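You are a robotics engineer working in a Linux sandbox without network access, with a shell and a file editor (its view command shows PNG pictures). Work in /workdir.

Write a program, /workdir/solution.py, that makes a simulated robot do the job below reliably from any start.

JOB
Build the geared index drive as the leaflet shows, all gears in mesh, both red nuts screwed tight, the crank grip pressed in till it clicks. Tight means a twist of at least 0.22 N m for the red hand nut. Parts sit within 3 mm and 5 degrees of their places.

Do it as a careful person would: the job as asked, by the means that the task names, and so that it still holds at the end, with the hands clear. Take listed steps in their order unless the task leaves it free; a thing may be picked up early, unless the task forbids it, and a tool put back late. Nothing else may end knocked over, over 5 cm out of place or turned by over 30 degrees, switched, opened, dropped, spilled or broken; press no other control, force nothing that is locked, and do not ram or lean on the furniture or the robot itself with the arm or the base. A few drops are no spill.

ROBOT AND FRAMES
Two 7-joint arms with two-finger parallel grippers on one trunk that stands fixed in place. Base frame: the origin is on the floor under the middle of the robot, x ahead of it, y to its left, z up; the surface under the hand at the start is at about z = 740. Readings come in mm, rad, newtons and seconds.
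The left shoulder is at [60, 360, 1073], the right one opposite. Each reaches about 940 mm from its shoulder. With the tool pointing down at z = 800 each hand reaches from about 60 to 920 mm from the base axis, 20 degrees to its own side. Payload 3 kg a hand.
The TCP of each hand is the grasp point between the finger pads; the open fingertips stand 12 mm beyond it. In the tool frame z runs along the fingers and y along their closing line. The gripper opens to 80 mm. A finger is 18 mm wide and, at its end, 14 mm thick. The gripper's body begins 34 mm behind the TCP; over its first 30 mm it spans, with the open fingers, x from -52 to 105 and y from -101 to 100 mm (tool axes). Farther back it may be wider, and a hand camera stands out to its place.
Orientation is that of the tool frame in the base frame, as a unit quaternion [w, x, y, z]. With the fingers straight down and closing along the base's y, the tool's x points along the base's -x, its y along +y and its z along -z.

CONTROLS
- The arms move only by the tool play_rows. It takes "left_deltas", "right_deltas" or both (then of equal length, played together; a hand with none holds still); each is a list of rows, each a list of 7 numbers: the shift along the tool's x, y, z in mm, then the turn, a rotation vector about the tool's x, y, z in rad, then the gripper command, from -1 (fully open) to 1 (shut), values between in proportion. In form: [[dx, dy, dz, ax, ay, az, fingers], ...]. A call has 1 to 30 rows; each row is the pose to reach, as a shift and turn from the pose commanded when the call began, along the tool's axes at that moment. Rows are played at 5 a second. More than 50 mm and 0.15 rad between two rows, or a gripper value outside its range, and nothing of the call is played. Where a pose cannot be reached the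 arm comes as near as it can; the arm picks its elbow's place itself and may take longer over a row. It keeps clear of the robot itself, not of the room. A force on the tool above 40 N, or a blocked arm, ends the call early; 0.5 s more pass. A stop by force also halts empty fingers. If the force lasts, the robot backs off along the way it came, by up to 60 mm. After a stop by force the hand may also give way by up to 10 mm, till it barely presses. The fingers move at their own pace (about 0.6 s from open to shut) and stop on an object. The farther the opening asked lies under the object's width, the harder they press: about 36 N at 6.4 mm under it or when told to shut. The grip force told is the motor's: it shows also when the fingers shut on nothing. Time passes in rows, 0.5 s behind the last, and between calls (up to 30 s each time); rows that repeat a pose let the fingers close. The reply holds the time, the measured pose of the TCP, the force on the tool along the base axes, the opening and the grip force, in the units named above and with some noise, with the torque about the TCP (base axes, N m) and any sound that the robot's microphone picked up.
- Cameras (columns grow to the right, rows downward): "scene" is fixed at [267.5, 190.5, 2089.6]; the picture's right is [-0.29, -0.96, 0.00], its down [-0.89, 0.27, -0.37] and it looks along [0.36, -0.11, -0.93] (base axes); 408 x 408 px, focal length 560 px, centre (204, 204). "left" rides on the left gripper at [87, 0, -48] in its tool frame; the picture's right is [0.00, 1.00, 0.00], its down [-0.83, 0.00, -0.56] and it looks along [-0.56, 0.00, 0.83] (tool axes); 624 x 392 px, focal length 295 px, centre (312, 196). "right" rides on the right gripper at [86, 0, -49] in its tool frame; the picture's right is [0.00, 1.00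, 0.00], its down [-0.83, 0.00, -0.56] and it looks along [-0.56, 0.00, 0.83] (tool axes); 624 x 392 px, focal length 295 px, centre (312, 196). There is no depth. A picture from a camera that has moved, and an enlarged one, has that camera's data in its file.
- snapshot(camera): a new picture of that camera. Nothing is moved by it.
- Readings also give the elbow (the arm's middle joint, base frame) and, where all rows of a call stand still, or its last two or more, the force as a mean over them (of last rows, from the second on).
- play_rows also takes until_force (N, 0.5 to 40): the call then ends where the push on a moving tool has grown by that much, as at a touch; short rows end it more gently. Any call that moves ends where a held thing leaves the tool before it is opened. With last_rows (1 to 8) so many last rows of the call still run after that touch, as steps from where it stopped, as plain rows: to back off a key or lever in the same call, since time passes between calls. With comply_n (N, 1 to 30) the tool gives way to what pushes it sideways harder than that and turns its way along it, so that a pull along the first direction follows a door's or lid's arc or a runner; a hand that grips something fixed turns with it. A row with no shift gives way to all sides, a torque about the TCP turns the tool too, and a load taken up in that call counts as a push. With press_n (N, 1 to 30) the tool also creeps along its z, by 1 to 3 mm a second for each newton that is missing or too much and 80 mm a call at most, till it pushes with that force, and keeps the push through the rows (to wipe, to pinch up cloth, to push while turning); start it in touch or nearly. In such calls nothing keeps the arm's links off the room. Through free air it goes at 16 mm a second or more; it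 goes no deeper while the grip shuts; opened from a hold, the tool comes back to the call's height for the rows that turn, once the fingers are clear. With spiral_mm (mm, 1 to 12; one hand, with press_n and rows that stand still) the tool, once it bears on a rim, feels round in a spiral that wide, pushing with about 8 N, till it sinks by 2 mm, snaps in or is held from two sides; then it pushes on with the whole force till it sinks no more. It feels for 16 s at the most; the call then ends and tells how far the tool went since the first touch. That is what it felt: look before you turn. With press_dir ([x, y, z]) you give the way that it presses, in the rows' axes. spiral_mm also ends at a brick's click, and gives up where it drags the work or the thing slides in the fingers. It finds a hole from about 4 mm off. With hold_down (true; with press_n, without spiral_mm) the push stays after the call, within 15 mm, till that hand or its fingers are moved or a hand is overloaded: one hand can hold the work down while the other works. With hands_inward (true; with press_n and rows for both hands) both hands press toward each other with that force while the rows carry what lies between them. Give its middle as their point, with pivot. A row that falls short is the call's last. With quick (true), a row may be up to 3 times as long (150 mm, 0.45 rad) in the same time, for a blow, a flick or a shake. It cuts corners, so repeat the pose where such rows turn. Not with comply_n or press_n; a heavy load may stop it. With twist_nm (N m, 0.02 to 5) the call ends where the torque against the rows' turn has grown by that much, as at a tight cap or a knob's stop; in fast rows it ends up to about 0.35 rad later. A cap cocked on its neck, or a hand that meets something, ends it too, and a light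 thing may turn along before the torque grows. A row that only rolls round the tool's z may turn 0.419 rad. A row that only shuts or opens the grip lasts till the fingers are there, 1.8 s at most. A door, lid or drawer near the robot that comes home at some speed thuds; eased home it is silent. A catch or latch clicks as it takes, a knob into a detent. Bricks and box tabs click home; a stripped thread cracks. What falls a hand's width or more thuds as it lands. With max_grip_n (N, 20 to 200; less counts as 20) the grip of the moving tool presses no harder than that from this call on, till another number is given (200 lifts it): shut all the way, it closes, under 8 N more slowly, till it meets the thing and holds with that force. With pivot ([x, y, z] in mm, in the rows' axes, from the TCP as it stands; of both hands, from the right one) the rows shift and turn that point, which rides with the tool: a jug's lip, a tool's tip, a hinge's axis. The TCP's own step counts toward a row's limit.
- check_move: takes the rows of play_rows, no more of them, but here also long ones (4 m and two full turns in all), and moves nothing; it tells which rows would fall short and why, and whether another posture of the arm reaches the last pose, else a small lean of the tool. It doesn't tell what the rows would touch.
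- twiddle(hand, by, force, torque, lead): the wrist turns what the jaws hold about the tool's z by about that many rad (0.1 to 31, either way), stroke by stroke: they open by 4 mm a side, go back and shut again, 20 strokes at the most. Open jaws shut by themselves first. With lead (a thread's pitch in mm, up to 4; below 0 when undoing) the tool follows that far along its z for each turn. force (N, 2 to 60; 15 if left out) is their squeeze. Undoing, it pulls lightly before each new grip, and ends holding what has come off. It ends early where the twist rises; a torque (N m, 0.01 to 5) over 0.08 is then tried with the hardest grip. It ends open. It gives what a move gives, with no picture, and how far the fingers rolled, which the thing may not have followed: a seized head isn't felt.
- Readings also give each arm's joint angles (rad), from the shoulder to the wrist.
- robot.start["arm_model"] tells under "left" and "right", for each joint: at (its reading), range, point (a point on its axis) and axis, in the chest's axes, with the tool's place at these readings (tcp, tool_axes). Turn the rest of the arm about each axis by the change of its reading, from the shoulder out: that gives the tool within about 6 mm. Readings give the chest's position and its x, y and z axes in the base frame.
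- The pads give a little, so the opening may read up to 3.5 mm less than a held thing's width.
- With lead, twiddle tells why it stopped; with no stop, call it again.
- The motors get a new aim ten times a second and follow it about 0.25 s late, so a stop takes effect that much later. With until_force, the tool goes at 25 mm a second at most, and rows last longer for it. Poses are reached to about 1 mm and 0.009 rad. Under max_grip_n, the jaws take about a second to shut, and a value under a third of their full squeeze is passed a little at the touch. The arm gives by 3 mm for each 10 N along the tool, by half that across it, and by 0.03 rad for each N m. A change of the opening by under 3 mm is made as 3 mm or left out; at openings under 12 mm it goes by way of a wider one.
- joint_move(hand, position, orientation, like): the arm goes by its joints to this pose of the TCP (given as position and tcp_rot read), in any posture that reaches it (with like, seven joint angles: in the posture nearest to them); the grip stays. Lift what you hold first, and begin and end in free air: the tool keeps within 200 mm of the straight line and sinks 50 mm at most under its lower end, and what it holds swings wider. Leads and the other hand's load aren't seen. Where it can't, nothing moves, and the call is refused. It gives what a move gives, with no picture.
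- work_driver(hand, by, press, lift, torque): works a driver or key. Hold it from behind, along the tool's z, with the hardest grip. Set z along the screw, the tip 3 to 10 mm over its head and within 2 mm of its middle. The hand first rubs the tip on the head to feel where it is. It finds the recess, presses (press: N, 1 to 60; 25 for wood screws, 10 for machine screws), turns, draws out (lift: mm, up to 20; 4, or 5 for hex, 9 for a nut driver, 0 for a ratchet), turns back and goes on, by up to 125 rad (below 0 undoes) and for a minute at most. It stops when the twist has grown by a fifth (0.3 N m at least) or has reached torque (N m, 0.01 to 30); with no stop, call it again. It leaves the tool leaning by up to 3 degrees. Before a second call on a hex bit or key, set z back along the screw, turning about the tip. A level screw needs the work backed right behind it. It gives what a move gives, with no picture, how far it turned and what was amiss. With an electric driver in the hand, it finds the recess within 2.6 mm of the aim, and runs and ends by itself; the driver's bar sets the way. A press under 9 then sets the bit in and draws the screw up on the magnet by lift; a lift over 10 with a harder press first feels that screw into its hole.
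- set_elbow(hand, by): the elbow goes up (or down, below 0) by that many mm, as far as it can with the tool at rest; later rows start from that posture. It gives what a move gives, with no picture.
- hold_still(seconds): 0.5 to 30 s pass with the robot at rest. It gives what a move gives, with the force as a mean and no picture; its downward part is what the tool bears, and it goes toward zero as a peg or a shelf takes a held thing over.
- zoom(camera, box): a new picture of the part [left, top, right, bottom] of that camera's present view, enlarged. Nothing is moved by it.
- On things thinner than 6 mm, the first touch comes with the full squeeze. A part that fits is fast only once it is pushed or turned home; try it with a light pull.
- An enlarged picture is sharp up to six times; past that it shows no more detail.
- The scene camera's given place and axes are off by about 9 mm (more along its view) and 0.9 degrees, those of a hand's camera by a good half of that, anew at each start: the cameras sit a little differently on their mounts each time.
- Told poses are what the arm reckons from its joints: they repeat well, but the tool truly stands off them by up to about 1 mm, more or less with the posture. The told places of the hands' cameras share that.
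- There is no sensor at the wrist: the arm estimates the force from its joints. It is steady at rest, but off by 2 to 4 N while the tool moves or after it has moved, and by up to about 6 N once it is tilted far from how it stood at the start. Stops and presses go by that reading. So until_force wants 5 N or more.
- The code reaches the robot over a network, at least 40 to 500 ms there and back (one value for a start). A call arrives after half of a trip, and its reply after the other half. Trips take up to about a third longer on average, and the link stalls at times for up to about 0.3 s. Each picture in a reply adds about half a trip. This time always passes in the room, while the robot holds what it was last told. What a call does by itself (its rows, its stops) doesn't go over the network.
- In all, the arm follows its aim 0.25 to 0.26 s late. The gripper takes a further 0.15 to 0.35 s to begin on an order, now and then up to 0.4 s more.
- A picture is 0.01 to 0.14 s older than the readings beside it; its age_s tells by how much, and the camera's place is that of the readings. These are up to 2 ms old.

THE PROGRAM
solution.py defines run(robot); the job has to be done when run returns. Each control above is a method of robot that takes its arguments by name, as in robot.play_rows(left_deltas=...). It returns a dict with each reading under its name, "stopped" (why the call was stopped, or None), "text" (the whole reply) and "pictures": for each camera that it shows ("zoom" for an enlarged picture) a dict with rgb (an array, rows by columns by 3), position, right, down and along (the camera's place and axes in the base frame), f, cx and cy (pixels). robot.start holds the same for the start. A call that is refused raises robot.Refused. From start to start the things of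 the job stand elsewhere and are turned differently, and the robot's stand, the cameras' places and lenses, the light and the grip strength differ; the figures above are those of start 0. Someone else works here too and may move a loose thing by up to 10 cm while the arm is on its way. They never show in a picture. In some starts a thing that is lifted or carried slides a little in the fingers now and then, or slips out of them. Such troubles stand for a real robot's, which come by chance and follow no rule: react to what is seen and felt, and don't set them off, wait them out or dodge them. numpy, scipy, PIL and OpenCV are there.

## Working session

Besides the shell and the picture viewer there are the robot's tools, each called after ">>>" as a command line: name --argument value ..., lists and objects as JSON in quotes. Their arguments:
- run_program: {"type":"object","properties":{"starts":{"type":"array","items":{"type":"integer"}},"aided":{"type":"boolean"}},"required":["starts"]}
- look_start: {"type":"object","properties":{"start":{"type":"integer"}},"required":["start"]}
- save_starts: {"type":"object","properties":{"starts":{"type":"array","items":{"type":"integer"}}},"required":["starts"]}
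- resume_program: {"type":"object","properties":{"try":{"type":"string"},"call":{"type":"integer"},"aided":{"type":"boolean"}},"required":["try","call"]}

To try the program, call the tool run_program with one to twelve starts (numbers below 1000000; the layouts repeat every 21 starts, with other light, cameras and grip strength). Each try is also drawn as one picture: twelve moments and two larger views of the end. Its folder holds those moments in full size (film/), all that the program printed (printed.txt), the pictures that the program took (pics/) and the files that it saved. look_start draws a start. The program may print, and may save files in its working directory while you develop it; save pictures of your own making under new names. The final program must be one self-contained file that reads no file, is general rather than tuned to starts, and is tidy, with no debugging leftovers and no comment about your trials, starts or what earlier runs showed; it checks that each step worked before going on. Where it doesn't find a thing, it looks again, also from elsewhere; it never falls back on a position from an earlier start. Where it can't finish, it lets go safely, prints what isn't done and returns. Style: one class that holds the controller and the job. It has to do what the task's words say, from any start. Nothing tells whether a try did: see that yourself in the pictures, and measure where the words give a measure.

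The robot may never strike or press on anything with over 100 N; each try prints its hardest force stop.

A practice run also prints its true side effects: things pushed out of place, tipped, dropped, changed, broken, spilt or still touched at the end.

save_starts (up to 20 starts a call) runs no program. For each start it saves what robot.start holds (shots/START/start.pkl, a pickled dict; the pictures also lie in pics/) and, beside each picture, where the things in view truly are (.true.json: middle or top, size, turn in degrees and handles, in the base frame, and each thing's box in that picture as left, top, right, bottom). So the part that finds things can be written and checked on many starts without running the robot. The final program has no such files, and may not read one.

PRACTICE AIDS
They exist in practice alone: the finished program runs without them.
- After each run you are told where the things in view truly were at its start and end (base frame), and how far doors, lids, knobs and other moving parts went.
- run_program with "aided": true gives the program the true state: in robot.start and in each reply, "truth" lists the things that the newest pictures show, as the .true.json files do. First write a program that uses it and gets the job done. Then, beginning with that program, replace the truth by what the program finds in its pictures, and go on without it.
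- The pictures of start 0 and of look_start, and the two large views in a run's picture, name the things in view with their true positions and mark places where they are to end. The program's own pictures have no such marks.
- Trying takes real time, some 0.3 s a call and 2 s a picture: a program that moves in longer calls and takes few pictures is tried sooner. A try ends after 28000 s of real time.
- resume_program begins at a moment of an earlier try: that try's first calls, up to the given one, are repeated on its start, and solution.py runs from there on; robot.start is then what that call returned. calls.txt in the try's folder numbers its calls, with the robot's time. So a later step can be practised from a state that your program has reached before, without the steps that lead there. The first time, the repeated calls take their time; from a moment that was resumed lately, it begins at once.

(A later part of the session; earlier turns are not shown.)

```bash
        """Sort and pose of each known thing that isn't in a hand."""
        things = [(p.sort, self.pose_of(p)) for p in self.parts + [self.board]
                  if p.pose is not None and not p.hand and p is not but]
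        return things + ([] if self.base is None or but is BASE else [(BASE, self.base)])

    def obstacles(self, but=None):
        return np.vstack([self.leaflet] + [apply(pose, sort.cloud) for sort, pose in self.standing(but)])

    def hand_gap(self, tool, opening, cloud):
        boxes = hand_boxes(opening)
        return min(box_gap(cloud, tool, boxes), lowest(tool, boxes) - self.bench_level())

    def gap(self, hand, tool, cloud):
        """Room round the hand and what it carries."""
        gap, part = self.hand_gap(tool, self.opening(hand), cloud), self.held(hand)
        if part:
            pose, boxes = tool @ part.pose, bounds(part.sort)
            gap = min(gap, box_gap(cloud, pose, boxes), lowest(pose, boxes) - self.bench_level())
        return gap

    # ------------------------------------------------------------ looking

    def look(self, hand, points=None):
        """A view from the hand's camera: all of it, or enlarged to show these world points."""
        if points is None:
            picture = self.robot.snapshot(camera=hand)["pictures"][hand]
        else:
            camera = self.camera_at(hand, self.tool(hand))
            pixels = project(camera, points).clip(0, camera.size)
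            half = camera.size / 2 * np.clip(np.max((np.ptp(pixels, axis=0) + 24) / camera.size), 1 / 6, 1)
            middle = np.clip((pixels.min(0) + pixels.max(0)) / 2, half, camera.size - half)
            box = [int(round(v)) for v in (*(middle - half), *(middle + half))]
            picture = self.robot.zoom(camera=hand, box=box)["pictures"]["zoom"]
        view = make_view(picture, self.mount[hand])
        view.tool = view.told @ inverse(self.lens[hand])
        view.fingers = finger_solids(self.opening(hand))
        return view

    def camera_at(self, hand, tool):
        """The view that the hand would have from a pose, without its picture."""
        camera = self.cameras[hand]
        return SimpleNamespace(pose=tool @ self.lens[hand] @ self.mount[hand], f=camera["f"], tool=tool,
                               centre=np.array([camera["cx"], camera["cy"]]), fingers=finger_solids(self.opening(hand)),
                               size=np.array(camera["rgb"].shape[1::-1]))

    def screened(self, views, but=None):
        """Tell the views what is known to stand in them, other than the thing looked for."""
        for view in views:
            view.blockers = [(view.fingers, view.tool)] + [(sort.solids, pose) for sort, pose in self.standing(but)]
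            view.blockers += [(p.sort.solids, view.tool @ p.pose) for p in self.parts if p.hand and p is not but]
        return views

    def find_base(self):
        """First rough pose of the base, before the cameras are calibrated."""
        level = self.bench_level() + BASE_HEIGHT
        for x, y, z, yaw in ((560, 100, 300, 0), (480, 250, 360, 0), (480, -50, 360, 0), (620, 100, 360, -0.6)):
            self.take_turn("left")
            self.travel("left", tool_pose((x, y, level + z), yaw))
            views = self.screened([self.look("left")])
            fits = [self.fit_base_roughly(views, pose @ flat(0, 0, 0, turn))
                    for pose in candidates(views[0], BASE, level) for turn in (0, np.pi)]
            pose, share = max(fits, key=lambda fit: fit[1], default=(None, 0))
            self.note("base", share, pose)  #DBG
            if share > 0.7:
                self.base = flat(*pose[:2, 3], level, yaw_of(pose))
                return
        raise RuntimeError("the base wasn't found")

    @staticmethod
    def fit_base_roughly(views, pose):
        """Fit the rim to the bench top's border first, which nothing else resembles, then all edges."""
        view = views[0]
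        wood = cv2.GaussianBlur(200 * np.float32(~is_bench(bench_tones(view))), (0, 0), 1.5)
        border = SimpleNamespace(**{**vars(view), "image": np.dstack([wood] * 3)})
        rim = SimpleNamespace(solids=BASE.solids[:1], folds=1)
        pose, _ = fit_pose([border], rim, pose, (15, 15, 10, 0.015, 0.015, 0.05), (30, 20, 12, 8, 5))
        return fit_pose(views, BASE, pose, (3, 3, 3, 0.015, 0.015, 0.01), (5, 3, 2, 2))

    def calibrate(self, hand):
        """Find how the camera truly sits on the hand, from views of the base in differing poses."""
        self.take_turn(hand)
        aim = apply(self.base, (0, 0, 20)) - [0, 20 * (1 - SIDE[hand]), 0]
        views, seen = [], []
        for yaw, tilt in ((0, 0), (0, 22), (60, -10), (-75, 0), (-150, -28), (-150, 0), (-30, -20), (30, 10)):
            tool = tool_pose((0, 0, 0), np.radians(SIDE[hand] * yaw), np.radians(tilt))
            camera = tool @ self.lens[hand]
            self.travel(hand, self.pulled_in(hand, frame(aim - 250 * camera[:3, 2] - camera[:3, 3]) @ tool))
            view = self.screened([self.look(hand)], BASE)[0]
            pose, share = self.fit_base_roughly([view], self.base)
            self.note("calibration view", share, pose)  #DBG
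            if share > 0.7:
                views.append(view)
                seen.append(inverse(view.pose) @ pose)
            if len(views) == 6:
                break
        if len(views) < 4:
            raise RuntimeError(f"the {hand} camera couldn't be calibrated")
        corners = np.array([(x, y, z) for x in (-100, 100) for y in (-50, 50) for z in (0, 50)])

        def misses(x):
            mount, base = frame(x[:3], x[3:6] / 100), self.base @ flat(*x[6:9], x[9] / 100)
            return np.ravel([apply(v.told @ mount @ pose, corners) - apply(base, corners) for v, pose in zip(views, seen)])

        fit = least_squares(misses, np.zeros(10), loss="soft_l1", f_scale=0.5)
        self.note("mount", fit.x, np.std(fit.fun), np.abs(fit.fun).max())  #DBG
        if np.median(np.abs(fit.fun)) > 1:
            raise RuntimeError(f"the {hand} camera's views don't agree")
        self.mount[hand] = frame(fit.x[:3], fit.x[3:6] / 100)
        self.base = self.base @ flat(*fit.x[6:9], fit.x[9] / 100)
        self.lens[hand] = inverse(self.tool(hand)) @ views[-1].told
        for view in views:
            view.pose = view.told @ self.mount[hand]
        return views

    def view_from(self, hand, x, y, height, yaw=0.0):
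        """A whole view from over a spot given from the base's middle."""
        self.take_turn(hand)
        if self.jaw[hand] < 80 and not self.held(hand):
            self.jaw[hand] = 80.0
        self.travel(hand, self.pulled_in(hand, tool_pose(self.base[:3, 3] + [x, y, height], yaw)))
        return self.look(hand)

    def survey(self):
        """Calibrate both cameras and find the bench top, the leaflet and every part."""
        self.find_base()
        views = self.calibrate("right")[:1]
        views += [self.view_from("right", x, y, 215) for x, y in ((-70, -320), (50, -280))]
        views += self.calibrate("left")[:1]
        views += [self.view_from("left", x, y, 215) for x, y in ((-170, 0), (50, 60), (60, 280), (-70, 290))]
        for sort in {part.sort.name: part.sort for part in self.parts + [self.board]}.values():
            self.spot(sort, views, self.usual_level(sort))
        self.map_bench(views)

    def usual_level(self, sort):
        return self.bench_level() + (BOARD_HEIGHT if sort in (WHITE_SPACER, BLUE_SPACER, PILLAR) else
                                     BOARD_HEIGHT + 1 if sort is GRIP else 0)

    def spot(self, sort, views, level):
        """Give the parts of this sort whose place isn't known the best finds that are no known thing."""
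        found = [f for view in self.screened(views) for f in find(view, sort, level)]
        found.sort(key=lambda f: -f[0])
        self.note("spot", sort.name, [(round(m, 2), p[:3, 3].round()) for m, p in found])  #DBG
        for merit, pose in found:
            part = next((p for p in self.parts + [self.board] if p.sort is sort and p.pose is None), None)
            taken = any(norm(other[:3, 3] - pose[:3, 3]) < 15 for _, other in self.standing())
            if part and merit > 0.5 and not taken:
                part.pose = pose

    def map_bench(self, views):
        """The outline of the bench top, and the leaflet as a leaning wall behind the base."""
        tops, feet = [], []
        for view in self.screened(views):
            points, pixels, inside = plan_view(view, self.bench_level(), 5.0)
            inside[inside] = in_sight(view, points[inside])
            colours = sample(bench_tones(view), pixels)
            blue = cv2.erode(np.uint8(is_bench(colours) & (colours[..., 1] - colours[..., 0] > -0.15) & inside), None)
            tops.append(points[blue > 0, :2])
            paper = cv2.erode(np.uint8((likeness(colours, (0.17, -0.2, 0.4)) > 0.3) & inside), np.ones((2, 2)))
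            feet.append(points[paper > 0])
        self.bench = cv2.convexHull(np.float32(np.vstack(tops)))
        feet = apply(inverse(self.base), np.vstack(feet))
        feet = feet[(feet[:, 1] > 140) & (np.abs(feet[:, 0]) < 400)]
        walls = []
        for x in range(-400, 400, 10):
            column = np.sort(feet[np.abs(feet[:, 0] - x) <= 5, 1])
            if len(column) > 8:
                walls += [(x, column[2] - 5 + 0.42 * z, z - BASE_HEIGHT) for z in range(0, 280, 12)]
        self.leaflet = apply(self.base, np.reshape(walls, (-1, 3)))
        self.note("leaflet", self.leaflet[::24 * 5, :2].round().tolist(), "bench", cv2.boundingRect(self.bench))  #DBG

    def search(self, part):
        """Look all over the bench, from several places, for a part whose place isn't known."""
        for hand, x, y, yaw in (("left", -70, 0, 0), ("left", -70, 290, 0), ("left", 60, 280, 0), ("left", 50, 60, 0),
                                ("right", -70, -300, 0), ("right", 50, -280, 0), ("left", -190, 0, 0),
                                ("left", 0, 100, -2.6), ("left", -50, 400, 1.0), ("right", -50, -400, -1.0)):
            view = self.view_from(hand, x, y, 215, yaw)
            for level in dict.fromkeys((self.usual_level(part.sort), self.bench_level(), self.base[2, 3])):
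                self.spot(part.sort, [view], level)
                if part.pose is not None:
                    return
        raise RuntimeError(f"the {part.sort.name} wasn't found")

    def relocate(self, hand, part):
        """Measure a loose part from close by."""
        views = self.screened([self.look(hand, apply(part.pose, part.sort.cloud))], part)
        pose, share = fit_any_turn(views, part.sort, part.pose, (3, 3, 1, 0, 0, 0.05), (5, 3, 1.5, 0.8, 0.6))
        self.note("relocate", part.sort.name, share, pose, views=views, sort=part.sort)  #DBG
        if share < 0.5:
            part.pose = None
            raise RuntimeError(f"the {part.sort.name} isn't where it was seen")
        part.pose = pose

    def measure_hold(self, hand):
        """Measure how the part sits between the fingers."""
        part = self.held(hand)
        around = np.vstack([apply(self.tool(hand) @ frame((0, 0, z)) @ part.pose, part.sort.cloud) for z in (0, 4)])
        views = self.screened([self.look(hand, around)], part)
        tool = views[0].tool
        pads = frame((0, 0, 6))
        spread = (2, 0.7, 2, 0.01, 0.06, 0.04 if part.sort.folds else 0.001)
        best = None
        slides = [(0, 0, 0)] + [(x, z, a) for a in (0, 0.2, -0.2) for z in (0, 5) for x in (0, 5, -5)][1:]
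        for x, z, angle in slides:
            guess = pads @ frame((x, 0, z), (0, angle, 0)) @ inverse(pads) @ part.pose

            def model(change, view=None):
                return tool @ pads @ frame(change[:3], change[3:]) @ inverse(pads) @ guess

            change, share = fit_edges(views, part.sort.solids, model, spread, (3, 2, 1, 0.6, 0.4))
            if best is None or share > best[0] + 0.02:
                best = share, inverse(tool) @ model(change)
            if best[0] > 0.7:
                break
        self.note("hold", part.sort.name, best[0], tool @ best[1], "moved", best[1][:3, 3] - part.pose[:3, 3], np.degrees(turn_of(best[1] @ inverse(part.pose))), "width", self.opening(hand), views=views, sort=part.sort)  #DBG
        if best[0] < 0.4:
            raise RuntimeError(f"the {part.sort.name} doesn't show clearly in the fingers")
        part.pose = best[1]

    def measure_base(self, hand, points):
        """Measure the base anew with this hand, most finely round the given world points."""
        views = self.screened([self.look(hand), self.look(hand, points)], BASE)
        pose, share = fit_pose(views, BASE, self.base, (2, 2, 1, 0.001, 0.001, 0.005), (4, 2.5, 1.5, 1, 0.7))
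        self.note("base", share, pose, views=views[::-1], sort=BASE)  #DBG
        if share < 0.5:
            raise RuntimeError("the base doesn't show clearly")
        self.base = flat(*(apply(pose, apply(inverse(self.base), points.mean(0)))
                           - apply(flat(0, 0, 0, yaw_of(pose)), apply(inverse(self.base), points.mean(0)))), yaw_of(pose))
        return views

    def measure_fitted(self, part, views, sink=0.3):
        """Measure a part on the base; returns the share of its edges that showed."""
        self.screened(views, part)
        pose, share = fit_any_turn(views, part.sort, self.pose_of(part), (0.5, 0.5, sink, 0, 0, 0.05), (3, 2, 1, 0.6))
        self.note("fitted", part.sort.name, share, pose, "local", inverse(self.base) @ pose, views=views[::-1], sort=part.sort)  #DBG
        if share > 0.45:
            part.pose = inverse(self.base) @ pose
        return share

    # ------------------------------------------------------------ planning

    def seats(self, part):
        """The world poses that count as this part's place; its turn suits the gear or square that it meets."""
        sort, mate = part.sort, part.mate
        seat = flat(*part.pin[:2], part.level)
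        if sort is CRANK_GEAR:
            seat = seat @ flat(0, 0, 0, np.pi / 12 - 2 * wrap(yaw_of(mate.pose), MIDDLE_GEAR.pitch))
        elif sort is INDEX_GEAR:
            seat = seat @ flat(0, 0, 0, np.pi / 30 - 0.4 * wrap(yaw_of(mate.pose), PINION.pitch))
        elif sort is PINION:
            seat = flat(*mate.pose[:2, 3], part.level, yaw_of(mate.pose))
        elif sort is ARM:
            outward = np.radians(195)
            seat = flat(*mate.pose[:2, 3], part.level, outward + wrap(yaw_of(mate.pose) - outward, np.pi / 2))
            seat = seat @ flat(13, 0, 0)
        elif sort is GRIP:
            seat = flat(*apply(mate.pose, (17, 0, 0))[:2], part.level, yaw_of(mate.pose))
        return [self.base @ seat @ flat(0, 0, 0, a) for a in np.arange(0, 6.28, 2 * np.pi / (sort.folds or 24))]

    @staticmethod
    def entry(part):
        """How far over its place a part is when it first meets what it goes onto."""
        return {"pinion": 32, "crank arm": 12, "crank grip": 10}.get(part.sort.name, part.pin[2] - part.level)

    def strain(self, hand, tool, gap):
        """How awkward a pose is: little room, a stretched arm, a wound-up wrist."""
        return (max(0, 8 - gap) ** 2 / 4 + max(0, 30 - self.spare_reach(hand, tool)) ** 2 / 60
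                + abs(self.roll(hand, tool)[0]))

    def pickups(self, part, pose, hands=SIDE, tilts=(0, 12, 22, 32)):
        """Every workable grasp of the part at this pose, the easiest first."""
        cloud, own = self.obstacles(part), apply(pose, part.sort.cloud)
        cloud = cloud[norm(cloud[:, :2] - pose[:2, 3]) < 260 + part.sort.radius]
        options = []
        for hand, (rank, way), tilt in product(hands, enumerate(part.sort.grasps), {s * t for t in tilts for s in (1, -1)}):
            for angle, spot in product(way.angles, way.spots):
                hold = hold_pose(way, angle, spot, np.radians(tilt))
                tool = pose @ hold
                if not self.reaches(hand, tool):
                    continue
                for play in (14, 7):
                    opening = way.width + play
                    gap = min(self.hand_gap(tool, opening, cloud), box_gap(own, tool, hand_boxes(opening)[4:]))
                    if gap > 3.5:
                        break
                if gap > 1.5:
                    cost = self.strain(hand, tool, gap) + abs(tilt) / 3 + 2 * rank + abs(spot) / 20 + (14 - play) / 4
                    options.append(SimpleNamespace(hand=hand, hold=hold, way=way, opening=opening, tilt=tilt, spot=spot,
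                                                   cost=cost))
        return sorted(options, key=lambda option: option.cost)

    def best_seat(self, part, hand, hold, width, cloud):
        """The easiest way to fit a part held like this: (cost, seat, how far short of it the hand must stop)."""
        options = []
        for seat in self.seats(part):
            tool = seat @ hold
            if not self.reaches(hand, tool, 12):
                continue
            for short in range(0, 33, 4) if part.sort in (WHITE_SPACER, BLUE_SPACER, PILLAR) else (0,):
                gap = self.hand_gap(raised(tool, short), width + 8, cloud)
                if gap > 2.5:
                    options.append((self.strain(hand, tool, gap) + short / 3, seat, short))
                    break
        return min(options, key=lambda option: option[0], default=None)

    def direct_plan(self, part, pose):
        """The best grasp at this pose from which the part can go straight to its place, if there is one."""
        cloud, best, known = self.obstacles(part), None, {}
        cloud = cloud[norm(cloud[:, :2] - self.base[:2, 3]) < 330]
        for option in self.pickups(part, pose, tilts=(0,) if part.sort in (NUT, GRIP, BRIDGE) else (0, 12)):
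            if best and option.cost > best[0]:
                break
            if option.spot:
                continue
            key = option.hand, option.tilt, option.way.width, round(wrap(heading(option.hold) + 0.01, 2 * np.pi / (part.sort.folds or 24)), 2)
            if key not in known:
                known[key] = self.best_seat(part, option.hand, option.hold, option.way.width, cloud)
            if known[key] and (best is None or option.cost + known[key][0] < best[0]):
                best = option.cost + known[key][0], option
        return best

    def rest_for(self, part, hand, hold, opening):
        """A free pose on the bench where the hand can put the part, and from where it can be fitted."""
        cloud, options = self.obstacles(part), []
        low = cloud[cloud[:, 2] < self.bench_level() + 60]
        spots = sorted(product(range(-230, 80, 25), range(-300, 400, 40)), key=lambda s: np.hypot(s[0] + 160, s[1] + 50))
        for x, y in spots:
            at = self.base[:2, 3] + (x, y)
            if norm(low[:, :2] - at).min() < 35 or cv2.pointPolygonTest(self.bench, tuple(map(float, at)), True) < 35:
                continue
            poses = []
            for yaw in np.radians(np.arange(0, 360, 15)):
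                pose = flat(*at, self.bench_level(), yaw + yaw_of(self.base))
                tool = pose @ hold
                if self.reaches(hand, tool, 20) and box_gap(low, pose, bounds(part.sort)) > 18:
                    gap = self.hand_gap(tool, opening, cloud)
                    if gap > 2:
                        poses.append((self.strain(hand, tool, gap), pose))
            for cost, pose in sorted(poses, key=lambda p: p[0])[:6:2]:
                plan = self.direct_plan(part, pose)
                if plan:
                    options.append((cost + plan[0], pose))
            if len(options) >= 3:
                break
        if not options:
            raise RuntimeError(f"no free place to put the {part.sort.name}")
        return min(options, key=lambda option: option[0])[1]

    # ------------------------------------------------------------ handling

    def pick(self, part, option):
        """Look at the part from just over it, take it, and lift it clear."""
        hand = option.hand
        self.take_turn(hand)
        self.jaw[hand] = float(option.opening)
        over = 28 + max(0, part.sort.height - option.way.floor - 10)
        self.travel(hand, raised(part.pose @ option.hold, over))
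        seen = part.pose
        self.relocate(hand, part)
        if norm(part.pose[:2, 3] - seen[:2, 3]) > 6 or abs(wrap(yaw_of(part.pose) - yaw_of(seen), 2 * np.pi / (part.sort.folds or 1))) > 0.15:
            raise RuntimeError(f"the {part.sort.name} has moved")
        part.pose = part.pose @ flat(0, 0, 0, wrap(yaw_of(seen) - yaw_of(part.pose)) - wrap(yaw_of(seen) - yaw_of(part.pose), 2 * np.pi / (part.sort.folds or 1)))
        goal = part.pose @ option.hold
        self.move(hand, raised(goal, over - 8), 15)
        self.move(hand, goal, 5, until_force=9)
        if self.tool(hand)[2, 3] > goal[2, 3] + 2.5:
            part.pose = None
            self.rise(hand, over)
            raise RuntimeError(f"the fingers met something over the {part.sort.name}")
        self.settle(hand, goal)
        self.set_jaws(hand, 0)
        self.note("gripped", self.opening(hand), self.state[f"{hand}_finger_force"], self.state[f"{hand}_contact_force"])  #DBG
        if not -5 < self.opening(hand) - option.way.width < 3:
            part.pose = None
            self.set_jaws(hand, option.opening)
            self.rise(hand, over)
            raise RuntimeError(f"the grasp of the {part.sort.name} failed")
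        part.pose, part.hand = inverse(self.tool(hand)) @ part.pose, hand
        self.rise(hand, 30, 8)

    def let_go(self, hand, fitted=False, lift=35):
        part = self.held(hand)
        pose = self.pose_of(part)
        part.pose, part.hand, part.fitted = inverse(self.base) @ pose if fitted else pose, None, fitted
        self.set_jaws(hand, self.opening(hand) + 10)
        self.rise(hand, lift, 10)

    def put_down(self, hand):
        """Stand the held part on a free piece of the bench, to be taken again in a better way."""
        part = self.held(hand)
        rest = self.rest_for(part, hand, inverse(part.pose), self.opening(hand) + 10)
        self.note("rest", rest)  #DBG
        self.travel(hand, raised(rest @ inverse(part.pose), 30))
        self.measure_hold(hand)
        goal = rest @ inverse(part.pose)
        self.move(hand, raised(goal, 10), 10)
        self.move(hand, raised(goal, -1), 2, until_force=7)
        if self.tool(hand)[2, 3] > goal[2, 3] + 3:
            self.rise(hand, 30)
            self.leaflet = np.vstack([self.leaflet, apply(rest, part.sort.cloud)])
            raise RuntimeError("something lies where the part was to be put")
        self.let_go(hand)
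        part.pose = flat(*part.pose[:2, 3], self.bench_level(), yaw_of(part.pose))

    def drag_bridge(self, part):
        """The bridge lies beyond a grasp's reach: draw it nearer with the fingertips on its top."""
        options = []
        for hand, end in product(SIDE, (1, -1)):
            start = part.pose @ flat(112 * end, 0, BRIDGE.height)
            outward = end * part.pose[:3, 0]
            for tilt, flip in product((20, 28, 36), (0, np.pi)):
                tool = start @ tool_pose((0, 0, 0), flip + np.pi / 2, -np.radians(tilt)) @ frame((9, 0, -FINGERTIP))
                if self.reaches(hand, tool) and SIDE[hand] * outward[1] > 0:
                    options.append((tilt / 3 + self.strain(hand, tool, 8), hand, tool, end))
        _, hand, tool, end = min(options, key=lambda o: o[0])
        hold = inverse(part.pose) @ tool
        self.take_turn(hand)
        self.jaw[hand] = 0.0
        self.travel(hand, raised(tool, 30))
        self.relocate(hand, part)
        tool = part.pose @ hold
        self.move(hand, raised(tool, 8), 15)
        self.move(hand, raised(tool, -4), 2, until_force=6)
        start = self.tool(hand)
        steps = [inverse(start) @ frame((-0.35 * t, SIDE[hand] * t, 0)) @ start for t in np.linspace(6, 150, 25)]
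        reply = self.play(hand, steps, press_n=9, press_dir=[float(v) for v in -start[2, :3]])
        self.note("drag", reply["text"])  #DBG
        self.rise(hand, 40)
        part.pose = None

    def fetch(self, part):
        """Get the part into the hand that will fit it, by way of the bench if need be."""
        for _ in range(5):
            if part.pose is None:
                self.search(part)
            plan = self.direct_plan(part, part.pose)
            if plan:
                self.note("direct", part.sort.name, plan[0], plan[1].hand, plan[1].tilt, np.degrees(heading(part.pose @ plan[1].hold)))  #DBG
                self.pick(part, plan[1])
                return part.hand
            options = self.pickups(part, part.pose)
            if options:
                self.note("ferry", part.sort.name, options[0].cost, options[0].hand, options[0].tilt, options[0].spot, np.degrees(heading(part.pose @ options[0].hold)))  #DBG
                self.pick(part, options[0])
                self.put_down(part.hand)
            elif part.sort is BRIDGE:
                self.drag_bridge(part)
            else:
                break
        raise RuntimeError(f"the {part.sort.name} can't be taken where it lies")

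    def marks(self, part):
        """World points on what the part goes onto."""
        if part.sort in (PINION, ARM, GRIP):
            mate = part.mate
            ring = mate.sort.solids[-1].holes[1] if part.sort is GRIP else mate.sort.solids[-1].outline
            return apply(self.pose_of(mate), np.c_[1.3 * (ring - ring.mean(0)) + ring.mean(0), np.full(4, mate.sort.height + 0.5)])
        x, y, top = MIDDLE_AXLE if part.sort is BRIDGE else part.pin
        return apply(self.base, [(x + dx, y + dy, top - dz) for dx, dy in circle(6)[::8] for dz in (0, 10)])

    def sight(self, hand, part, over):
        """From near the pose over, where the held part doesn't hide it, measure the place that it goes to."""
        marks, cloud, options = self.marks(part), self.obstacles(), []
        for back, side, up in product((0, 25, 50, 75), (0, 40, -40, 75, -75), (20, 45)):
            tool = flat(*apply(flat(0, 0, 0, heading(over)), (back, side, up))) @ over
            if self.reaches(hand, tool, 15) and self.gap(hand, tool, cloud) > 10:
                camera = self.screened([self.camera_at(hand, tool)], BASE)[0]
                options.append((norm(np.array([back, side, up])) / 400 - in_sight(camera, marks, 15).mean(), tool))
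        if not options:
            raise RuntimeError("no place to look from")
        self.travel(hand, min(options, key=lambda option: option[0])[1])
        views = self.measure_base(hand, marks)
        if part.mate and self.measure_fitted(part.mate, views) < 0.45:
            raise RuntimeError(f"the {part.mate.sort.name} doesn't show clearly")

    def aim(self, hand, part):
        """Where the tool must be with the held part in its place, and how far short of that it must stop."""
        best = self.best_seat(part, hand, inverse(part.pose), self.opening(hand), self.obstacles())
        if best is None:
            raise RuntimeError(f"the {part.sort.name} can't be fitted as it is held")
        return best[1] @ inverse(part.pose), best[2]

    def height_over(self, hand, goal):
        return self.tool(hand)[2, 3] - goal[2, 3]

    def insert(self, hand, part):
        """Line the held part up over its place and lower it as far as it goes."""
        entry = self.entry(part)
        clear = max(entry, 76 - part.level if part.sort.radius > 40 else 0)
        self.sight(hand, part, raised(self.aim(hand, part)[0], clear))
        self.travel(hand, raised(self.aim(hand, part)[0], clear + 17))
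        self.measure_hold(hand)
        goal, short = self.aim(hand, part)
        self.move(hand, raised(goal, clear + 8), 15)
        self.move(hand, raised(goal, entry + 3), 8)
        self.settle(hand, raised(goal, entry + 3))
        self.note("lined up", self.tool(hand)[:3, 3] - goal[:3, 3], np.degrees(turn_of(self.tool(hand) @ inverse(goal))), "short", short)  #DBG
        depth = self.height_over(hand, goal) - (short or -1)
        stopped = self.rise(hand, -depth, 2.5, until_force=9)
        self.note("lowered", self.tool(hand)[:3, 3] - goal[:3, 3], stopped, self.state[f"{hand}_contact_force"], self.state[f"{hand}_moment"])  #DBG
        return goal, short

    def inspect(self, hand, part):
        """See that a part just let go of has come to rest in its place."""
        part.pose = flat(*part.pose[:2, 3], part.level, yaw_of(part.pose))
        views = [self.look(hand, apply(self.pose_of(part), part.sort.cloud))]
        share = self.measure_fitted(part, views, 2)
        if share < 0.45 or abs(part.pose[2, 3] - part.level) > 1.8:
            raise RuntimeError(f"the {part.sort.name} isn't seated")
        part.pose[2, 3] = part.level

    def fit(self, part):
        hand = part.hand or self.fetch(part)
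        goal, short = self.insert(hand, part)
        if part.sort is NUT:
            self.screw(hand, part, goal)
        elif part.sort is GRIP:
            self.press(hand, part, goal)
        else:
            if self.height_over(hand, goal) > short + 1.5:
                self.rise(hand, self.entry(part) + 25 - self.height_over(hand, goal), 8)
                raise RuntimeError(f"the {part.sort.name} didn't go down")
            self.let_go(hand, True, max(35, self.entry(part) - short))
        self.inspect(hand, part)

    def screw(self, hand, part, goal):
        raise SystemExit

    def press(self, hand, part, goal):
        raise SystemExit

    def build(self, first=0, last=99):
        for part in self.parts[first:last]:
            for attempt in range(3):
                try:
                    self.fit(part)
                    self.checkpoint(part)  #DBG
                    break
                except RuntimeError as trouble:
                    print(f"{part.sort.name}: {trouble}")
                    if part.fitted:
                        return
            else:
                return
EOF
sed -i 's/^from scipy.spatial.transform import Rotation$/from scipy.optimize import least_squares\nfrom scipy.spatial.transform import Rotation/; s/^import cv2$/from itertools import product\nfrom types import SimpleNamespace\n\nimport cv2/' vis.py; python3 - <<'EOF'
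s=open('/workdir/vis.py').read()
s=s.replace("Rotation\nfrom types import SimpleNamespace\n","Rotation\n")
open('/workdir/vis.py','w').write(s)
s=open('/workdir/job.py').read()
# sorts are compared by identity
s=s.replace("sort in (WHITE_SPACER, BLUE_SPACER, PILLAR)","sort.name in SLEEVES").replace("part.sort in (NUT, GRIP, BRIDGE)",'part.sort.name in ("nut", "crank grip", "bridge")').replace("part.sort in (PINION, ARM, GRIP)",'part.sort.name in ("pinion", "crank arm", "crank grip")')
s=s.replace('FINGERTIP = 12.0\n','FINGERTIP = 12.0\nSLEEVES = "white spacer", "blue spacer", "pillar"\n')
open('/workdir/job.py','w').write(s)
EOF
cat > debug.py <<'EOF'
import pickle, time, base64, zlib, traceback
np.set_printoptions(suppress=True, precision=2, linewidth=250)
def _fmt(a):
    if isinstance(a, np.ndarray) and a.shape == (4, 4):
        return f"<{a[0,3]:.1f} {a[1,3]:.1f} {a[2,3]:.1f} yaw {np.degrees(yaw_of(a)):.1f} lean {np.degrees(lean_of(a)):.1f}>"
    if isinstance(a, (float, np.floating)): return f"{a:.2f}"
    return str(a).replace("np.float64", "").replace("np.float32", "").replace("array", "")
class Dev(Builder):
    count = 0; calls = 0; t0 = time.time(); out = []
    def note(self, *a, views=None, sort=None):
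        tag = ""
        if views:
            Dev.count += 1
            pose = next(x for x in a if isinstance(x, np.ndarray) and x.shape == (4, 4))
            v = views[0]; img = v.image.clip(0, 255).astype(np.uint8).copy()
            for p in visible_edges(v, sort.solids, pose)[1]:
                cv2.circle(img, tuple(int(t) for t in np.round(p * 16)), 10, (255, 0, 255), -1, cv2.LINE_AA, 4)
            tag = f"o{Dev.count:03d}"
            cv2.imwrite(f"{tag}_{a[0]}_{sort.name.replace(' ', '_')}.jpg", img[..., ::-1])
            pickle.dump(dict(tag=a[0], sort=sort.name, pose=pose, views=[dict(image=cv2.imencode('.png', w.image.clip(0,255).round().astype(np.uint8))[1], told=w.told, pose=w.pose, f=w.f, centre=w.centre, size=w.size, tool=w.tool) for w in views],
                             width=dict(left=self.opening('left'), right=self.opening('right')), state=self.dump()), open(f"{tag}.pkl", "wb"))
        self.log(f"[{self.robot.n} {self.state['clock']:.0f}s]", tag, *map(_fmt, a))
    def log(self, *a):
        with open("log.txt", "a") as f: print(*a, file=f)
    def dump(self):
        ps = [dict((k, v) for k, v in vars(p).items() if k not in ("sort", "mate", "pin", "level")) for p in self.parts + [self.board]]
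        return dict(parts=ps, n=self.robot.n, **{k: getattr(self, k) for k in KEEP})
    def checkpoint(self, part):
        i = -1 if part is None else [p is part for p in self.parts].index(True)
        pickle.dump(self.dump(), open(f"ck{i + 1:02d}.pkl", "wb"))
        self.note("CHECKPOINT", i + 1, f"real {time.time() - Dev.t0:.0f}s")
    def restore(self, d):
        for k in KEEP:
            if k in d: setattr(self, k, d[k])
        for p, q in zip(self.parts + [self.board], d["parts"]): vars(p).update(q)
KEEP = ("jaw", "mount", "lens", "base", "bench", "leaflet", "arms")
class Counter:
    def __init__(s, robot): s.r = robot; s.n = 0; s.start = robot.start; s.Refused = robot.Refused
    def __getattr__(s, k):
        f = getattr(s.r, k)
        def g(**kw):
            s.n += 1
            r = f(**kw)
            extra = [l for l in r["text"].split("\n") if not l.startswith(("clock", "left_", "right_", "chest", "left joints", "right joints", "taken")) and "f, cx and cy" not in l]
            if extra or r["stopped"]:
                with open("log.txt", "a") as o: print(f"   <{s.n} {k}>", r["stopped"], extra, file=o)
            return r
        return g
_print = print
def print(*a, **k):
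    _print(*a, **k)
    if "file" not in k:
        with open("log.txt", "a") as f: _print("!!", *a, file=f)
EOF
cat > main_dev.py <<'EOF'
def run(robot):
    b = Dev(Counter(robot))
    try:
        b.survey(); b.checkpoint(None)
        b.build(0, 9)
    except Exception:
        print(traceback.format_exc())
EOF
cat > build.py <<'EOF'
import sys,os,pickle,base64,zlib
# build.py [final] | build.py [ckpt.pkl]
final=len(sys.argv)>1 and sys.argv[1]=='final'
src=''.join(open(f).read() for f in ('vis.py','parts.py','job.py'))
clean=''.join(l for l in src.splitlines(True) if '#DBG' not in l)
open('lib.py','w').write(src)
if final: src=clean
else:
    src+='\n\n'+open('debug.py').read()
    if len(sys.argv)>1:
        b=open(sys.argv[1],'rb').read(); print('resume at call',pickle.loads(b)['n'])
        src+=f"\nCK = pickle.loads(zlib.decompress(base64.b64decode({base64.b64encode(zlib.compress(b))!r})))\n"
    else: src+="\nCK = None\n"
    src+=open('main_dev.py').read()
open('solution.py','w').write(src)
EOF
python3 build.py && python3 -c "import solution"; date
```

```text
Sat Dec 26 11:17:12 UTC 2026
```

>>> run_program --starts '[0]'

```text
start 0: the program ran to its end; ended at 487 s after 314 calls; force stops 0; side effects: none; picture: runs/006_start0/film.png
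truly, at the start (base frame, mm): short white spacer middle [655.0, 321.0, 753.0], turned -73.0 degrees; short white spacer middle [637.0, 378.0, 753.0], turned -73.0 degrees; tall blue spacer middle [620.0, 436.0, 759.0], turned -73.0 degrees; middle gear middle [644.0, -158.0, 752.0], turned -103.0 degrees; crank gear middle [895.0, 293.0, 760.0], turned -98.0 degrees; walnut pinion middle [648.0, -308.0, 746.0], turned -109.0 degrees; marked index gear middle [796.0, -334.0, 752.0], turned -88.0 degrees; beech pillar middle [717.0, 339.0, 771.0], turned -73.0 degrees; beech pillar middle [700.0, 397.0, 771.0], turned -73.0 degrees; cherry bridge middle [861.0, 22.0, 746.0], turned -91.0 degrees; crank arm middle [848.0, 401.0, 746.0], turned -87.0 degrees; red hand nut middle [765.0, -174.0, 749.0], turned -60.0 degrees; red hand nut middle [828.0, -178.0, 749.0], turned -69.0 degrees; crank grip middle [683.0, 454.0, 771.0], turned -73.0 degrees; drive base middle [730.0, 70.0, 785.0], turned -90.0 degrees; peg board middle [668.0, 390.0, 751.0], turned -73.0 degrees
truly, at the end (base frame, mm): middle gear middle [749.0, 115.0, 778.0], turned 180.0 degrees; crank gear middle [687.0, 151.0, 786.0], turned -75.0 degrees; walnut pinion middle [749.0, 114.0, 784.0], turned -90.0 degrees; marked index gear middle [750.0, 31.0, 791.0], turned -84.0 degrees; beech pillar middle [749.0, 182.0, 780.0], turned -83.0 degrees; beech pillar middle [749.0, -48.0, 780.0], turned -160.0 degrees; cherry bridge middle [861.0, 22.0, 746.0], turned -91.0 degrees; crank arm middle [848.0, 401.0, 746.0], turned -87.0 degrees; red hand nut middle [765.0, -174.0, 749.0], turned -60.0 degrees; red hand nut middle [828.0, -178.0, 749.0], turned -69.0 degrees; crank grip middle [683.0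, 454.0, 771.0], turned -73.0 degrees; drive base middle [729.0, 70.0, 785.0], turned -90.0 degrees; drive leaflet middle [1048.0, -34.0, 873.0], turned -99.0 degrees
```

```bash
cd /workdir; d=$(ls -d runs/* | tail -1); echo $d; cut -c1-330 $d/log.txt
```

```text
runs/006_start0
[3 4s]  base 0.64 <716.7 69.9 758.3 yaw -89.3 lean 1.6>
[5 8s]  base 0.61 <711.0 76.2 768.6 yaw -89.0 lean 0.9>
[7 15s]  base 0.52 <711.1 66.0 762.4 yaw -89.9 lean 1.3>
[9 21s]  base 0.95 <721.9 74.4 756.2 yaw -89.6 lean 0.7>
[12 30s]  calibration view 0.97 <735.5 73.5 754.2 yaw -90.2 lean 0.2>
[14 33s]  calibration view 0.46 <729.8 73.7 757.9 yaw -89.5 lean 1.3>
[16 36s]  calibration view 0.93 <735.2 66.5 752.9 yaw -90.2 lean 0.3>
[18 41s]  calibration view 0.91 <727.2 77.0 754.2 yaw -90.3 lean 0.2>
[20 44s]  calibration view 0.86 <723.1 68.8 751.2 yaw -90.2 lean 0.2>
[22 46s]  calibration view 0.96 <721.7 70.0 754.3 yaw -90.2 lean 0.1>
[24 51s]  calibration view 0.95 <731.5 75.5 752.3 yaw -90.1 lean 0.2>
[24 51s]  mount [-4.03 -3.08 -5.88  0.27  0.13  0.13  4.66  7.15 -1.17 -1.02] 0.15 0.35
[31 61s]  calibration view 0.97 <720.7 71.5 755.5 yaw -89.6 lean 0.7>
[33 63s]  calibration view 0.49 <738.6 71.2 752.0 yaw -89.8 lean 0.5>
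[35 66s]  calibration view 0.96 <723.4 63.6 756.9 yaw -89.6 lean 0.6>
[37 71s]  calibration view 0.91 <728.9 78.0 755.8 yaw -89.6 lean 0.8>
[39 74s]  calibration view 0.90 <736.9 72.4 759.5 yaw -89.3 lean 0.4>
[41 76s]  calibration view 0.94 <737.6 72.5 755.4 yaw -89.6 lean 0.6>
[43 81s]  calibration view 0.92 <722.9 75.7 758.6 yaw -89.5 lean 0.6>
[43 81s]  mount [-3.39  8.07  3.86  0.21  0.54  1.26  0.02  0.18 -0.22  0.28] 0.19 0.44
[51 91s]  spot white spacer [((0.88), ([655., 320., 748.])), ((0.87), ([638., 378., 748.])), ((0.83), ([654., 321., 748.])), ((0.76), ([637., 378., 748.])), ((0.44), ([ 925., -114.,  748.])), ((0.11), ([739., 337., 747.])), ((0.11), ([756., 383., 748.])), ((0.0), ([622., 441., 748.]))]
[51 91s]  spot blue spacer [((0.88), ([620., 436., 748.])), ((0.0), ([634., 377., 747.])), ((0.0), ([651., 322., 747.])), ((0.0), ([646., 308., 747.])), ((0.0), ([630., 363., 748.])), ((0.0), ([742., 368., 748.])), ((0.0), ([731., 338., 747.])), ((0.0), ([902., 299., 747.])), ((0.0), ([ 837., -112.,  748.])), ((0.0), ([882., 297
[51 91s]  spot middle gear [((0.9), ([ 642., -157.,  741.])), ((0.83), ([ 643., -158.,  740.])), ((0.82), ([ 643., -158.,  741.]))]
[51 91s]  spot crank gear [((0.86), ([894., 292., 738.])), ((0.8), ([895., 293., 738.])), ((0.77), ([894., 292., 738.])), ((0.71), ([894., 292., 739.])), ((0.3), ([ 647., -308.,  739.]))]
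[51 91s]  spot pinion [((0.79), ([ 647., -308.,  738.]))]
[51 91s]  spot index gear [((0.93), ([ 793., -333.,  741.])), ((0.91), ([ 794., -333.,  741.]))]
[51 91s]  spot pillar [((0.96), ([717., 339., 748.])), ((0.69), ([716., 339., 748.])), ((0.64), ([699., 397., 748.])), ((0.45), ([ 983., -149.,  748.])), ((0.41), ([960.,  48., 748.])), ((0.34), ([882., 296., 747.])), ((0.32), ([873., 274., 748.])), ((0.28), ([883., 281., 747.])), ((0.09), ([630., 375., 748.])), ((0.08), ([615.,
[51 91s]  spot bridge [((0.97), ([860.,  22., 739.])), ((0.94), ([860.,  23., 738.])), ((0.9), ([860.,  22., 738.])), ((0.78), ([859.,  33., 738.])), ((0.77), ([857.,   2., 739.])), ((0.69), ([861., 100., 738.])), ((0.66), ([859., -44., 739.])), ((0.65), ([858., -45., 739.])), ((0.63), ([861.,  51., 739.])), ((0.63), ([858., -44
[51 91s]  spot nut [((0.67), ([ 764., -174.,  739.])), ((0.57), ([ 763., -174.,  738.])), ((0.55), ([ 825., -178.,  739.])), ((0.54), ([ 826., -179.,  739.])), ((0.52), ([ 826., -178.,  738.])), ((0.49), ([ 763., -173.,  739.])), ((0.48), ([ 763., -174.,  739.])), ((0.47), ([ 763., -173.,  738.])), ((0.45), ([ 827., -179.,  739.
[51 91s]  spot crank arm [((0.91), ([848., 401., 739.])), ((0.9), ([847., 400., 739.])), ((0.87), ([847., 401., 740.])), ((0.56), ([1026.,  105.,  739.]))]
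[51 91s]  spot crank grip [((0.57), ([682., 454., 748.])), ((0.42), ([991.,  33., 749.])), ((0.35), ([1128.,  -52.,  749.])), ((0.34), ([ 920., -119.,  749.])), ((0.18), ([885., 283., 749.])), ((0.15), ([875., 275., 748.])), ((0.1), ([867., 301., 749.])), ((0.08), ([644., 325., 749.])), ((0.08), ([629., 375., 749.])), ((0.05), (
[51 91s]  spot peg board [((0.74), ([667., 390., 738.])), ((0.62), ([ 993., -140.,  738.])), ((0.48), ([1005.,  -67.,  738.])), ((0.46), ([ 974., -126.,  739.]))]
[51 91s]  leaflet [[1170.0, 209.0], [985.0, 160.0], [980.0, 110.0], [970.0, 60.0], [960.0, 10.0], [955.0, -40.0], [946.0, -90.0], [940.0, -140.0], [931.0, -190.0], [942.0, -240.0]] bench (515, -586, 687, 1290)
[51 91s]  CHECKPOINT 0 real 144s
[51 91s]  direct white spacer 6.98 left 0 -0.00
[53 124s] o001 relocate white spacer 0.95 <653.9 320.7 748.5 yaw 0.0 lean 0.0>
[60 132s]  gripped 21.70 36.40 [0.3, 0.9, 0.1]
[64 138s] o002 base 0.78 <729.7 69.8 756.4 yaw -90.1 lean 0.1>
[66 140s] o003 hold white spacer 0.86 <748.5 114.0 824.6 yaw -29.9 lean 1.0> moved [ 0.35 -0.99  0.61] [-0.01  0.78 -0.  ] width 21.70
[72 146s]  lined up [-0.51  0.08 54.84] [ 0.16 -0.15 -0.06] short 8
[73 151s]  lowered [-0.21 -0.12  7.94] None [1.3, 1.7, 0.2] [-0.2, 0.02, 0.03]
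[76 154s] o004 fitted white spacer 0.90 <749.7 114.7 757.6 yaw -30.0 lean 0.0> local <-45.0 19.8 1.2 yaw 60.1 lean 0.0>
[76 154s]  CHECKPOINT 1 real 210s
[76 154s]  direct white spacer 4.52 left 0 -15.00
[78 159s] o005 relocate white spacer 0.94 <636.8 378.1 748.5 yaw 0.0 lean 0.0>
[85 167s]  gripped 22.40 35.80 [0.8, -0.1, -0.1]
[89 171s] o006 base 0.78 <729.3 69.9 756.2 yaw -90.1 lean 0.0>
[91 173s] o007 hold white spacer 0.88 <687.7 151.3 818.3 yaw 0.2 lean 0.4> moved [0.02 0.08 0.56] [-0.05  0.36  0.  ] width 22.40
[97 179s]  lined up [-0.34 -0.35 47.21] [-0.05 -0.22  0.05] short 0
[98 184s]  lowered [ 0.26 -0.15  0.51] None [0.7, 2.0, 1.6] [-0.19, 0.02, 0.07]
[101 187s] o008 fitted white spacer 0.92 <687.0 150.8 757.7 yaw 0.1 lean 0.0> local <-80.9 -42.3 1.5 yaw 90.2 lean 0.0>
[101 187s]  CHECKPOINT 2 real 252s
[101 187s]  direct blue spacer 3.79 left 0 15.00
[103 191s] o009 relocate blue spacer 0.96 <619.8 435.7 747.8 yaw 0.0 lean 0.0>
[110 199s]  gripped 23.40 36.50 [0.4, 0.2, 0.3]
[114 205s] o010 base 0.87 <729.4 69.7 756.3 yaw -90.1 lean 0.1>
[116 208s] o011 hold blue spacer 0.89 <750.8 30.2 825.4 yaw -44.8 lean 0.1> moved [-0.77 -0.13  0.57] [-0.12 -0.15 -0.  ] width 23.40
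[122 214s]  lined up [ 0.12 -0.38 54.56] [ 0.06  0.12 -0.48] short 4
[123 219s]  lowered [ 0.52 -0.48  4.56] None [0.4, 0.7, -0.5] [-0.2, 0.12, 0.09]
[126 222s] o012 fitted blue spacer 0.96 <749.6 30.1 756.3 yaw -45.5 lean 0.0> local <39.6 20.1 -0.0 yaw 44.5 lean 0.0>
[126 222s]  CHECKPOINT 3 real 297s
[126 222s]  direct middle gear 2.96 left 0 -12.83
[128 225s] o013 relocate middle gear 0.91 <643.9 -158.1 739.3 yaw 77.2 lean 0.0>
[135 234s]  gripped 17.50 36.20 [0.0, 0.6, -0.1]
[139 240s] o014 base 0.84 <729.1 69.4 756.4 yaw -90.2 lean 0.0>
[141 242s] o015 hold middle gear 0.76 <748.4 113.5 849.8 yaw -0.0 lean 0.1> moved [ 0.12 -0.32  0.62] [0.05 0.17 0.21] width 17.50
[147 249s]  lined up [-0.56  0.23 47.12] [-0.01 -0.05 -0.09] short 0
[148 254s]  lowered [0.64 0.63 0.42] None [0.9, 2.3, 2.7] [-0.21, 0.13, -0.04]
[151 257s] o016 fitted middle gear 0.75 <749.1 114.5 765.3 yaw 0.2 lean 0.0> local <-45.2 19.9 9.0 yaw 90.3 lean 0.0>
[151 257s]  CHECKPOINT 4 real 345s
[151 257s]  ferry crank gear 7.40 left 22 0 -8.21
[153 261s] o017 relocate crank gear 0.90 <894.3 292.5 739.0 yaw 82.0 lean 0.0>
[160 269s]  gripped 17.30 36.70 [1.1, 0.5, -1.8]
[161 271s]  rest <574.1 9.4 738.4 yaw 74.8 lean 0.0>
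[164 278s] o018 hold crank gear 0.85 <573.6 8.2 768.4 yaw 75.4 lean 0.6> moved [-0.2  -1.01  0.22] [ 0.38  0.52 -0.19] width 17.30
[168 285s]  direct crank gear 0.90 left 0 -15.20
[170 287s] o019 relocate crank gear 0.87 <573.0 9.4 739.3 yaw 74.9 lean 0.0>
[177 295s]  gripped 17.30 36.20 [0.6, 0.6, -0.5]
[181 301s] o020 base 0.83 <729.1 69.7 756.7 yaw -90.1 lean 0.0>
[181 301s] o021 fitted middle gear 0.81 <749.4 114.5 764.8 yaw 0.1 lean 0.0> local <-44.9 20.2 8.1 yaw 90.1 lean 0.0>
[183 303s] o022 hold crank gear 0.69 <686.3 150.3 817.4 yaw 104.1 lean 0.7> moved [-0.24 -0.34  0.78] [-0.02  0.2   0.24] width 17.30
[189 311s]  lined up [-0.49  0.54 38.72] [ 0.4   0.14 -0.1 ] short 0
[190 315s]  lowered [ 0.11  0.14 -0.08] None [-0.3, 1.1, 3.1] [-0.18, 0.04, 0.13]
[193 318s] o023 fitted crank gear 0.85 <686.6 151.0 765.1 yaw 104.8 lean 0.0> local <-81.3 -42.6 8.3 yaw -165.2 lean 0.0>
[193 318s]  CHECKPOINT 5 real 425s
[193 318s]  ferry pinion 3.70 right 0 0 -4.35
[196 323s] o024 relocate pinion 0.97 <647.0 -308.0 739.5 yaw 70.6 lean 0.0>
[203 332s]  gripped 52.80 36.50 [-0.3, -0.2, -0.5]
[204 333s]  rest <574.1 9.7 738.7 yaw 104.9 lean 0.0>
[206 337s] o025 hold pinion 0.92 <575.0 10.2 768.0 yaw 104.6 lean 0.1> moved [0.01 0.54 0.3 ] [-0.    0.24 -0.  ] width 52.80
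[210 343s]  direct pinion 6.82 left 0 -29.83
[213 349s] o026 relocate pinion 0.96 <575.1 9.0 739.2 yaw 104.8 lean 0.0>
[220 358s]  gripped 52.80 36.00 [1.2, 1.1, -0.2]
[224 363s] o027 base 0.71 <729.1 69.8 756.2 yaw -90.0 lean 0.0>
[224 363s] o028 fitted middle gear 0.68 <749.2 114.6 764.6 yaw 0.1 lean 0.0> local <-44.8 20.1 8.4 yaw 90.1 lean 0.0>
[226 365s] o029 hold pinion 0.92 <749.4 114.9 825.8 yaw 89.7 lean 0.3> moved [0.01 0.5  0.54] [-0.    0.18  0.2 ] width 52.80
[232 371s]  lined up [-0.75 -0.   34.76] [ 0.32  0.12 -0.21] short 0
[233 374s]  lowered [-0.35 -0.2   0.26] None [0.5, 0.6, 1.4] [0.0, 0.17, 0.04]
[236 377s] o030 fitted pinion 0.86 <749.1 114.0 776.9 yaw 90.1 lean 0.0> local <-44.2 19.9 20.7 yaw -179.9 lean 0.0>
[236 377s]  CHECKPOINT 6 real 495s
[236 377s]  direct index gear 4.44 right 12 1.80
[239 384s] o031 relocate index gear 0.91 <794.5 -333.7 739.5 yaw 31.7 lean 0.0>
[246 393s]  gripped 29.30 35.80 [0.7, 0.9, 0.9]
[250 398s] o032 base 0.86 <729.1 70.5 756.8 yaw -90.2 lean 0.0>
[250 398s] o033 fitted pinion 0.71 <749.0 115.0 776.8 yaw 149.9 lean 0.0> local <-44.5 19.7 20.0 yaw -119.9 lean 0.0>
[252 400s] o034 hold index gear 0.80 <748.7 30.9 850.3 yaw 35.7 lean 0.2> moved [0.62 0.75 0.28] [ 0.03  0.19 -0.07] width 29.30
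[257 406s]  lined up [-0.07  0.07 34.24] [-0.13 -0.07  0.01] short 0
[258 410s]  lowered [ 0.73  0.37 -0.26] None [0.9, 0.1, 2.0] [0.07, 0.02, 0.14]
[261 413s] o035 fitted index gear 0.87 <749.1 31.1 778.3 yaw 35.7 lean 0.0> local <39.4 20.1 21.5 yaw 125.9 lean 0.0>
[261 413s]  CHECKPOINT 7 real 542s
[261 413s]  direct pillar 1.14 left 0 -0.00
[264 418s] o036 relocate pillar 0.95 <716.8 339.0 748.4 yaw 0.0 lean 0.0>
[271 427s]  gripped 18.10 36.00 [1.6, -0.2, 0.6]
[275 430s] o037 base 0.79 <729.3 70.0 756.7 yaw -90.0 lean 0.1>
[277 432s] o038 hold pillar 0.86 <748.7 181.0 845.4 yaw -14.7 lean 0.8> moved [ 0.4  -0.13  0.31] [0.28 0.28 0.  ] width 18.10
[283 438s]  lined up [ 0.2   0.06 74.49] [-0.1   0.21  0.02] short 0
[285 446s]  lowered [ 0.2  -0.24 -0.01] None [-0.4, 2.0, 1.5] [-0.36, -0.16, 0.03]
[288 450s] o039 fitted pillar 0.93 <748.9 182.0 757.6 yaw -14.9 lean 0.0> local <-111.9 19.7 1.0 yaw 75.0 lean 0.0>
[288 450s]  CHECKPOINT 8 real 602s
[288 450s]  direct pillar 6.07 left 12 -0.00
[290 452s] o040 relocate pillar 0.94 <699.4 395.8 748.1 yaw 0.0 lean 0.0>
[297 460s]  gripped 18.10 35.70 [1.0, 0.2, -0.2]
[301 467s] o041 base 0.90 <729.1 69.8 756.8 yaw -89.9 lean 0.1>
[303 469s] o042 hold pillar 0.87 <748.2 -49.6 845.2 yaw -89.6 lean 0.8> moved [-0.79 -0.05  0.61] [-0.68  0.26  0.  ] width 18.10
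[309 475s]  lined up [-0.49  0.04 75.12] [-0.19 -0.32  0.13] short 0
[311 483s]  lowered [-0.79  0.04 -0.58] None [2.7, 0.6, 1.7] [-0.2, 0.16, -0.04]
[314 487s] o043 fitted pillar 0.93 <747.8 -48.5 757.3 yaw -89.8 lean 0.0> local <118.3 18.7 0.4 yaw 0.1 lean 0.0>
[314 487s]  CHECKPOINT 9 real 675s
```

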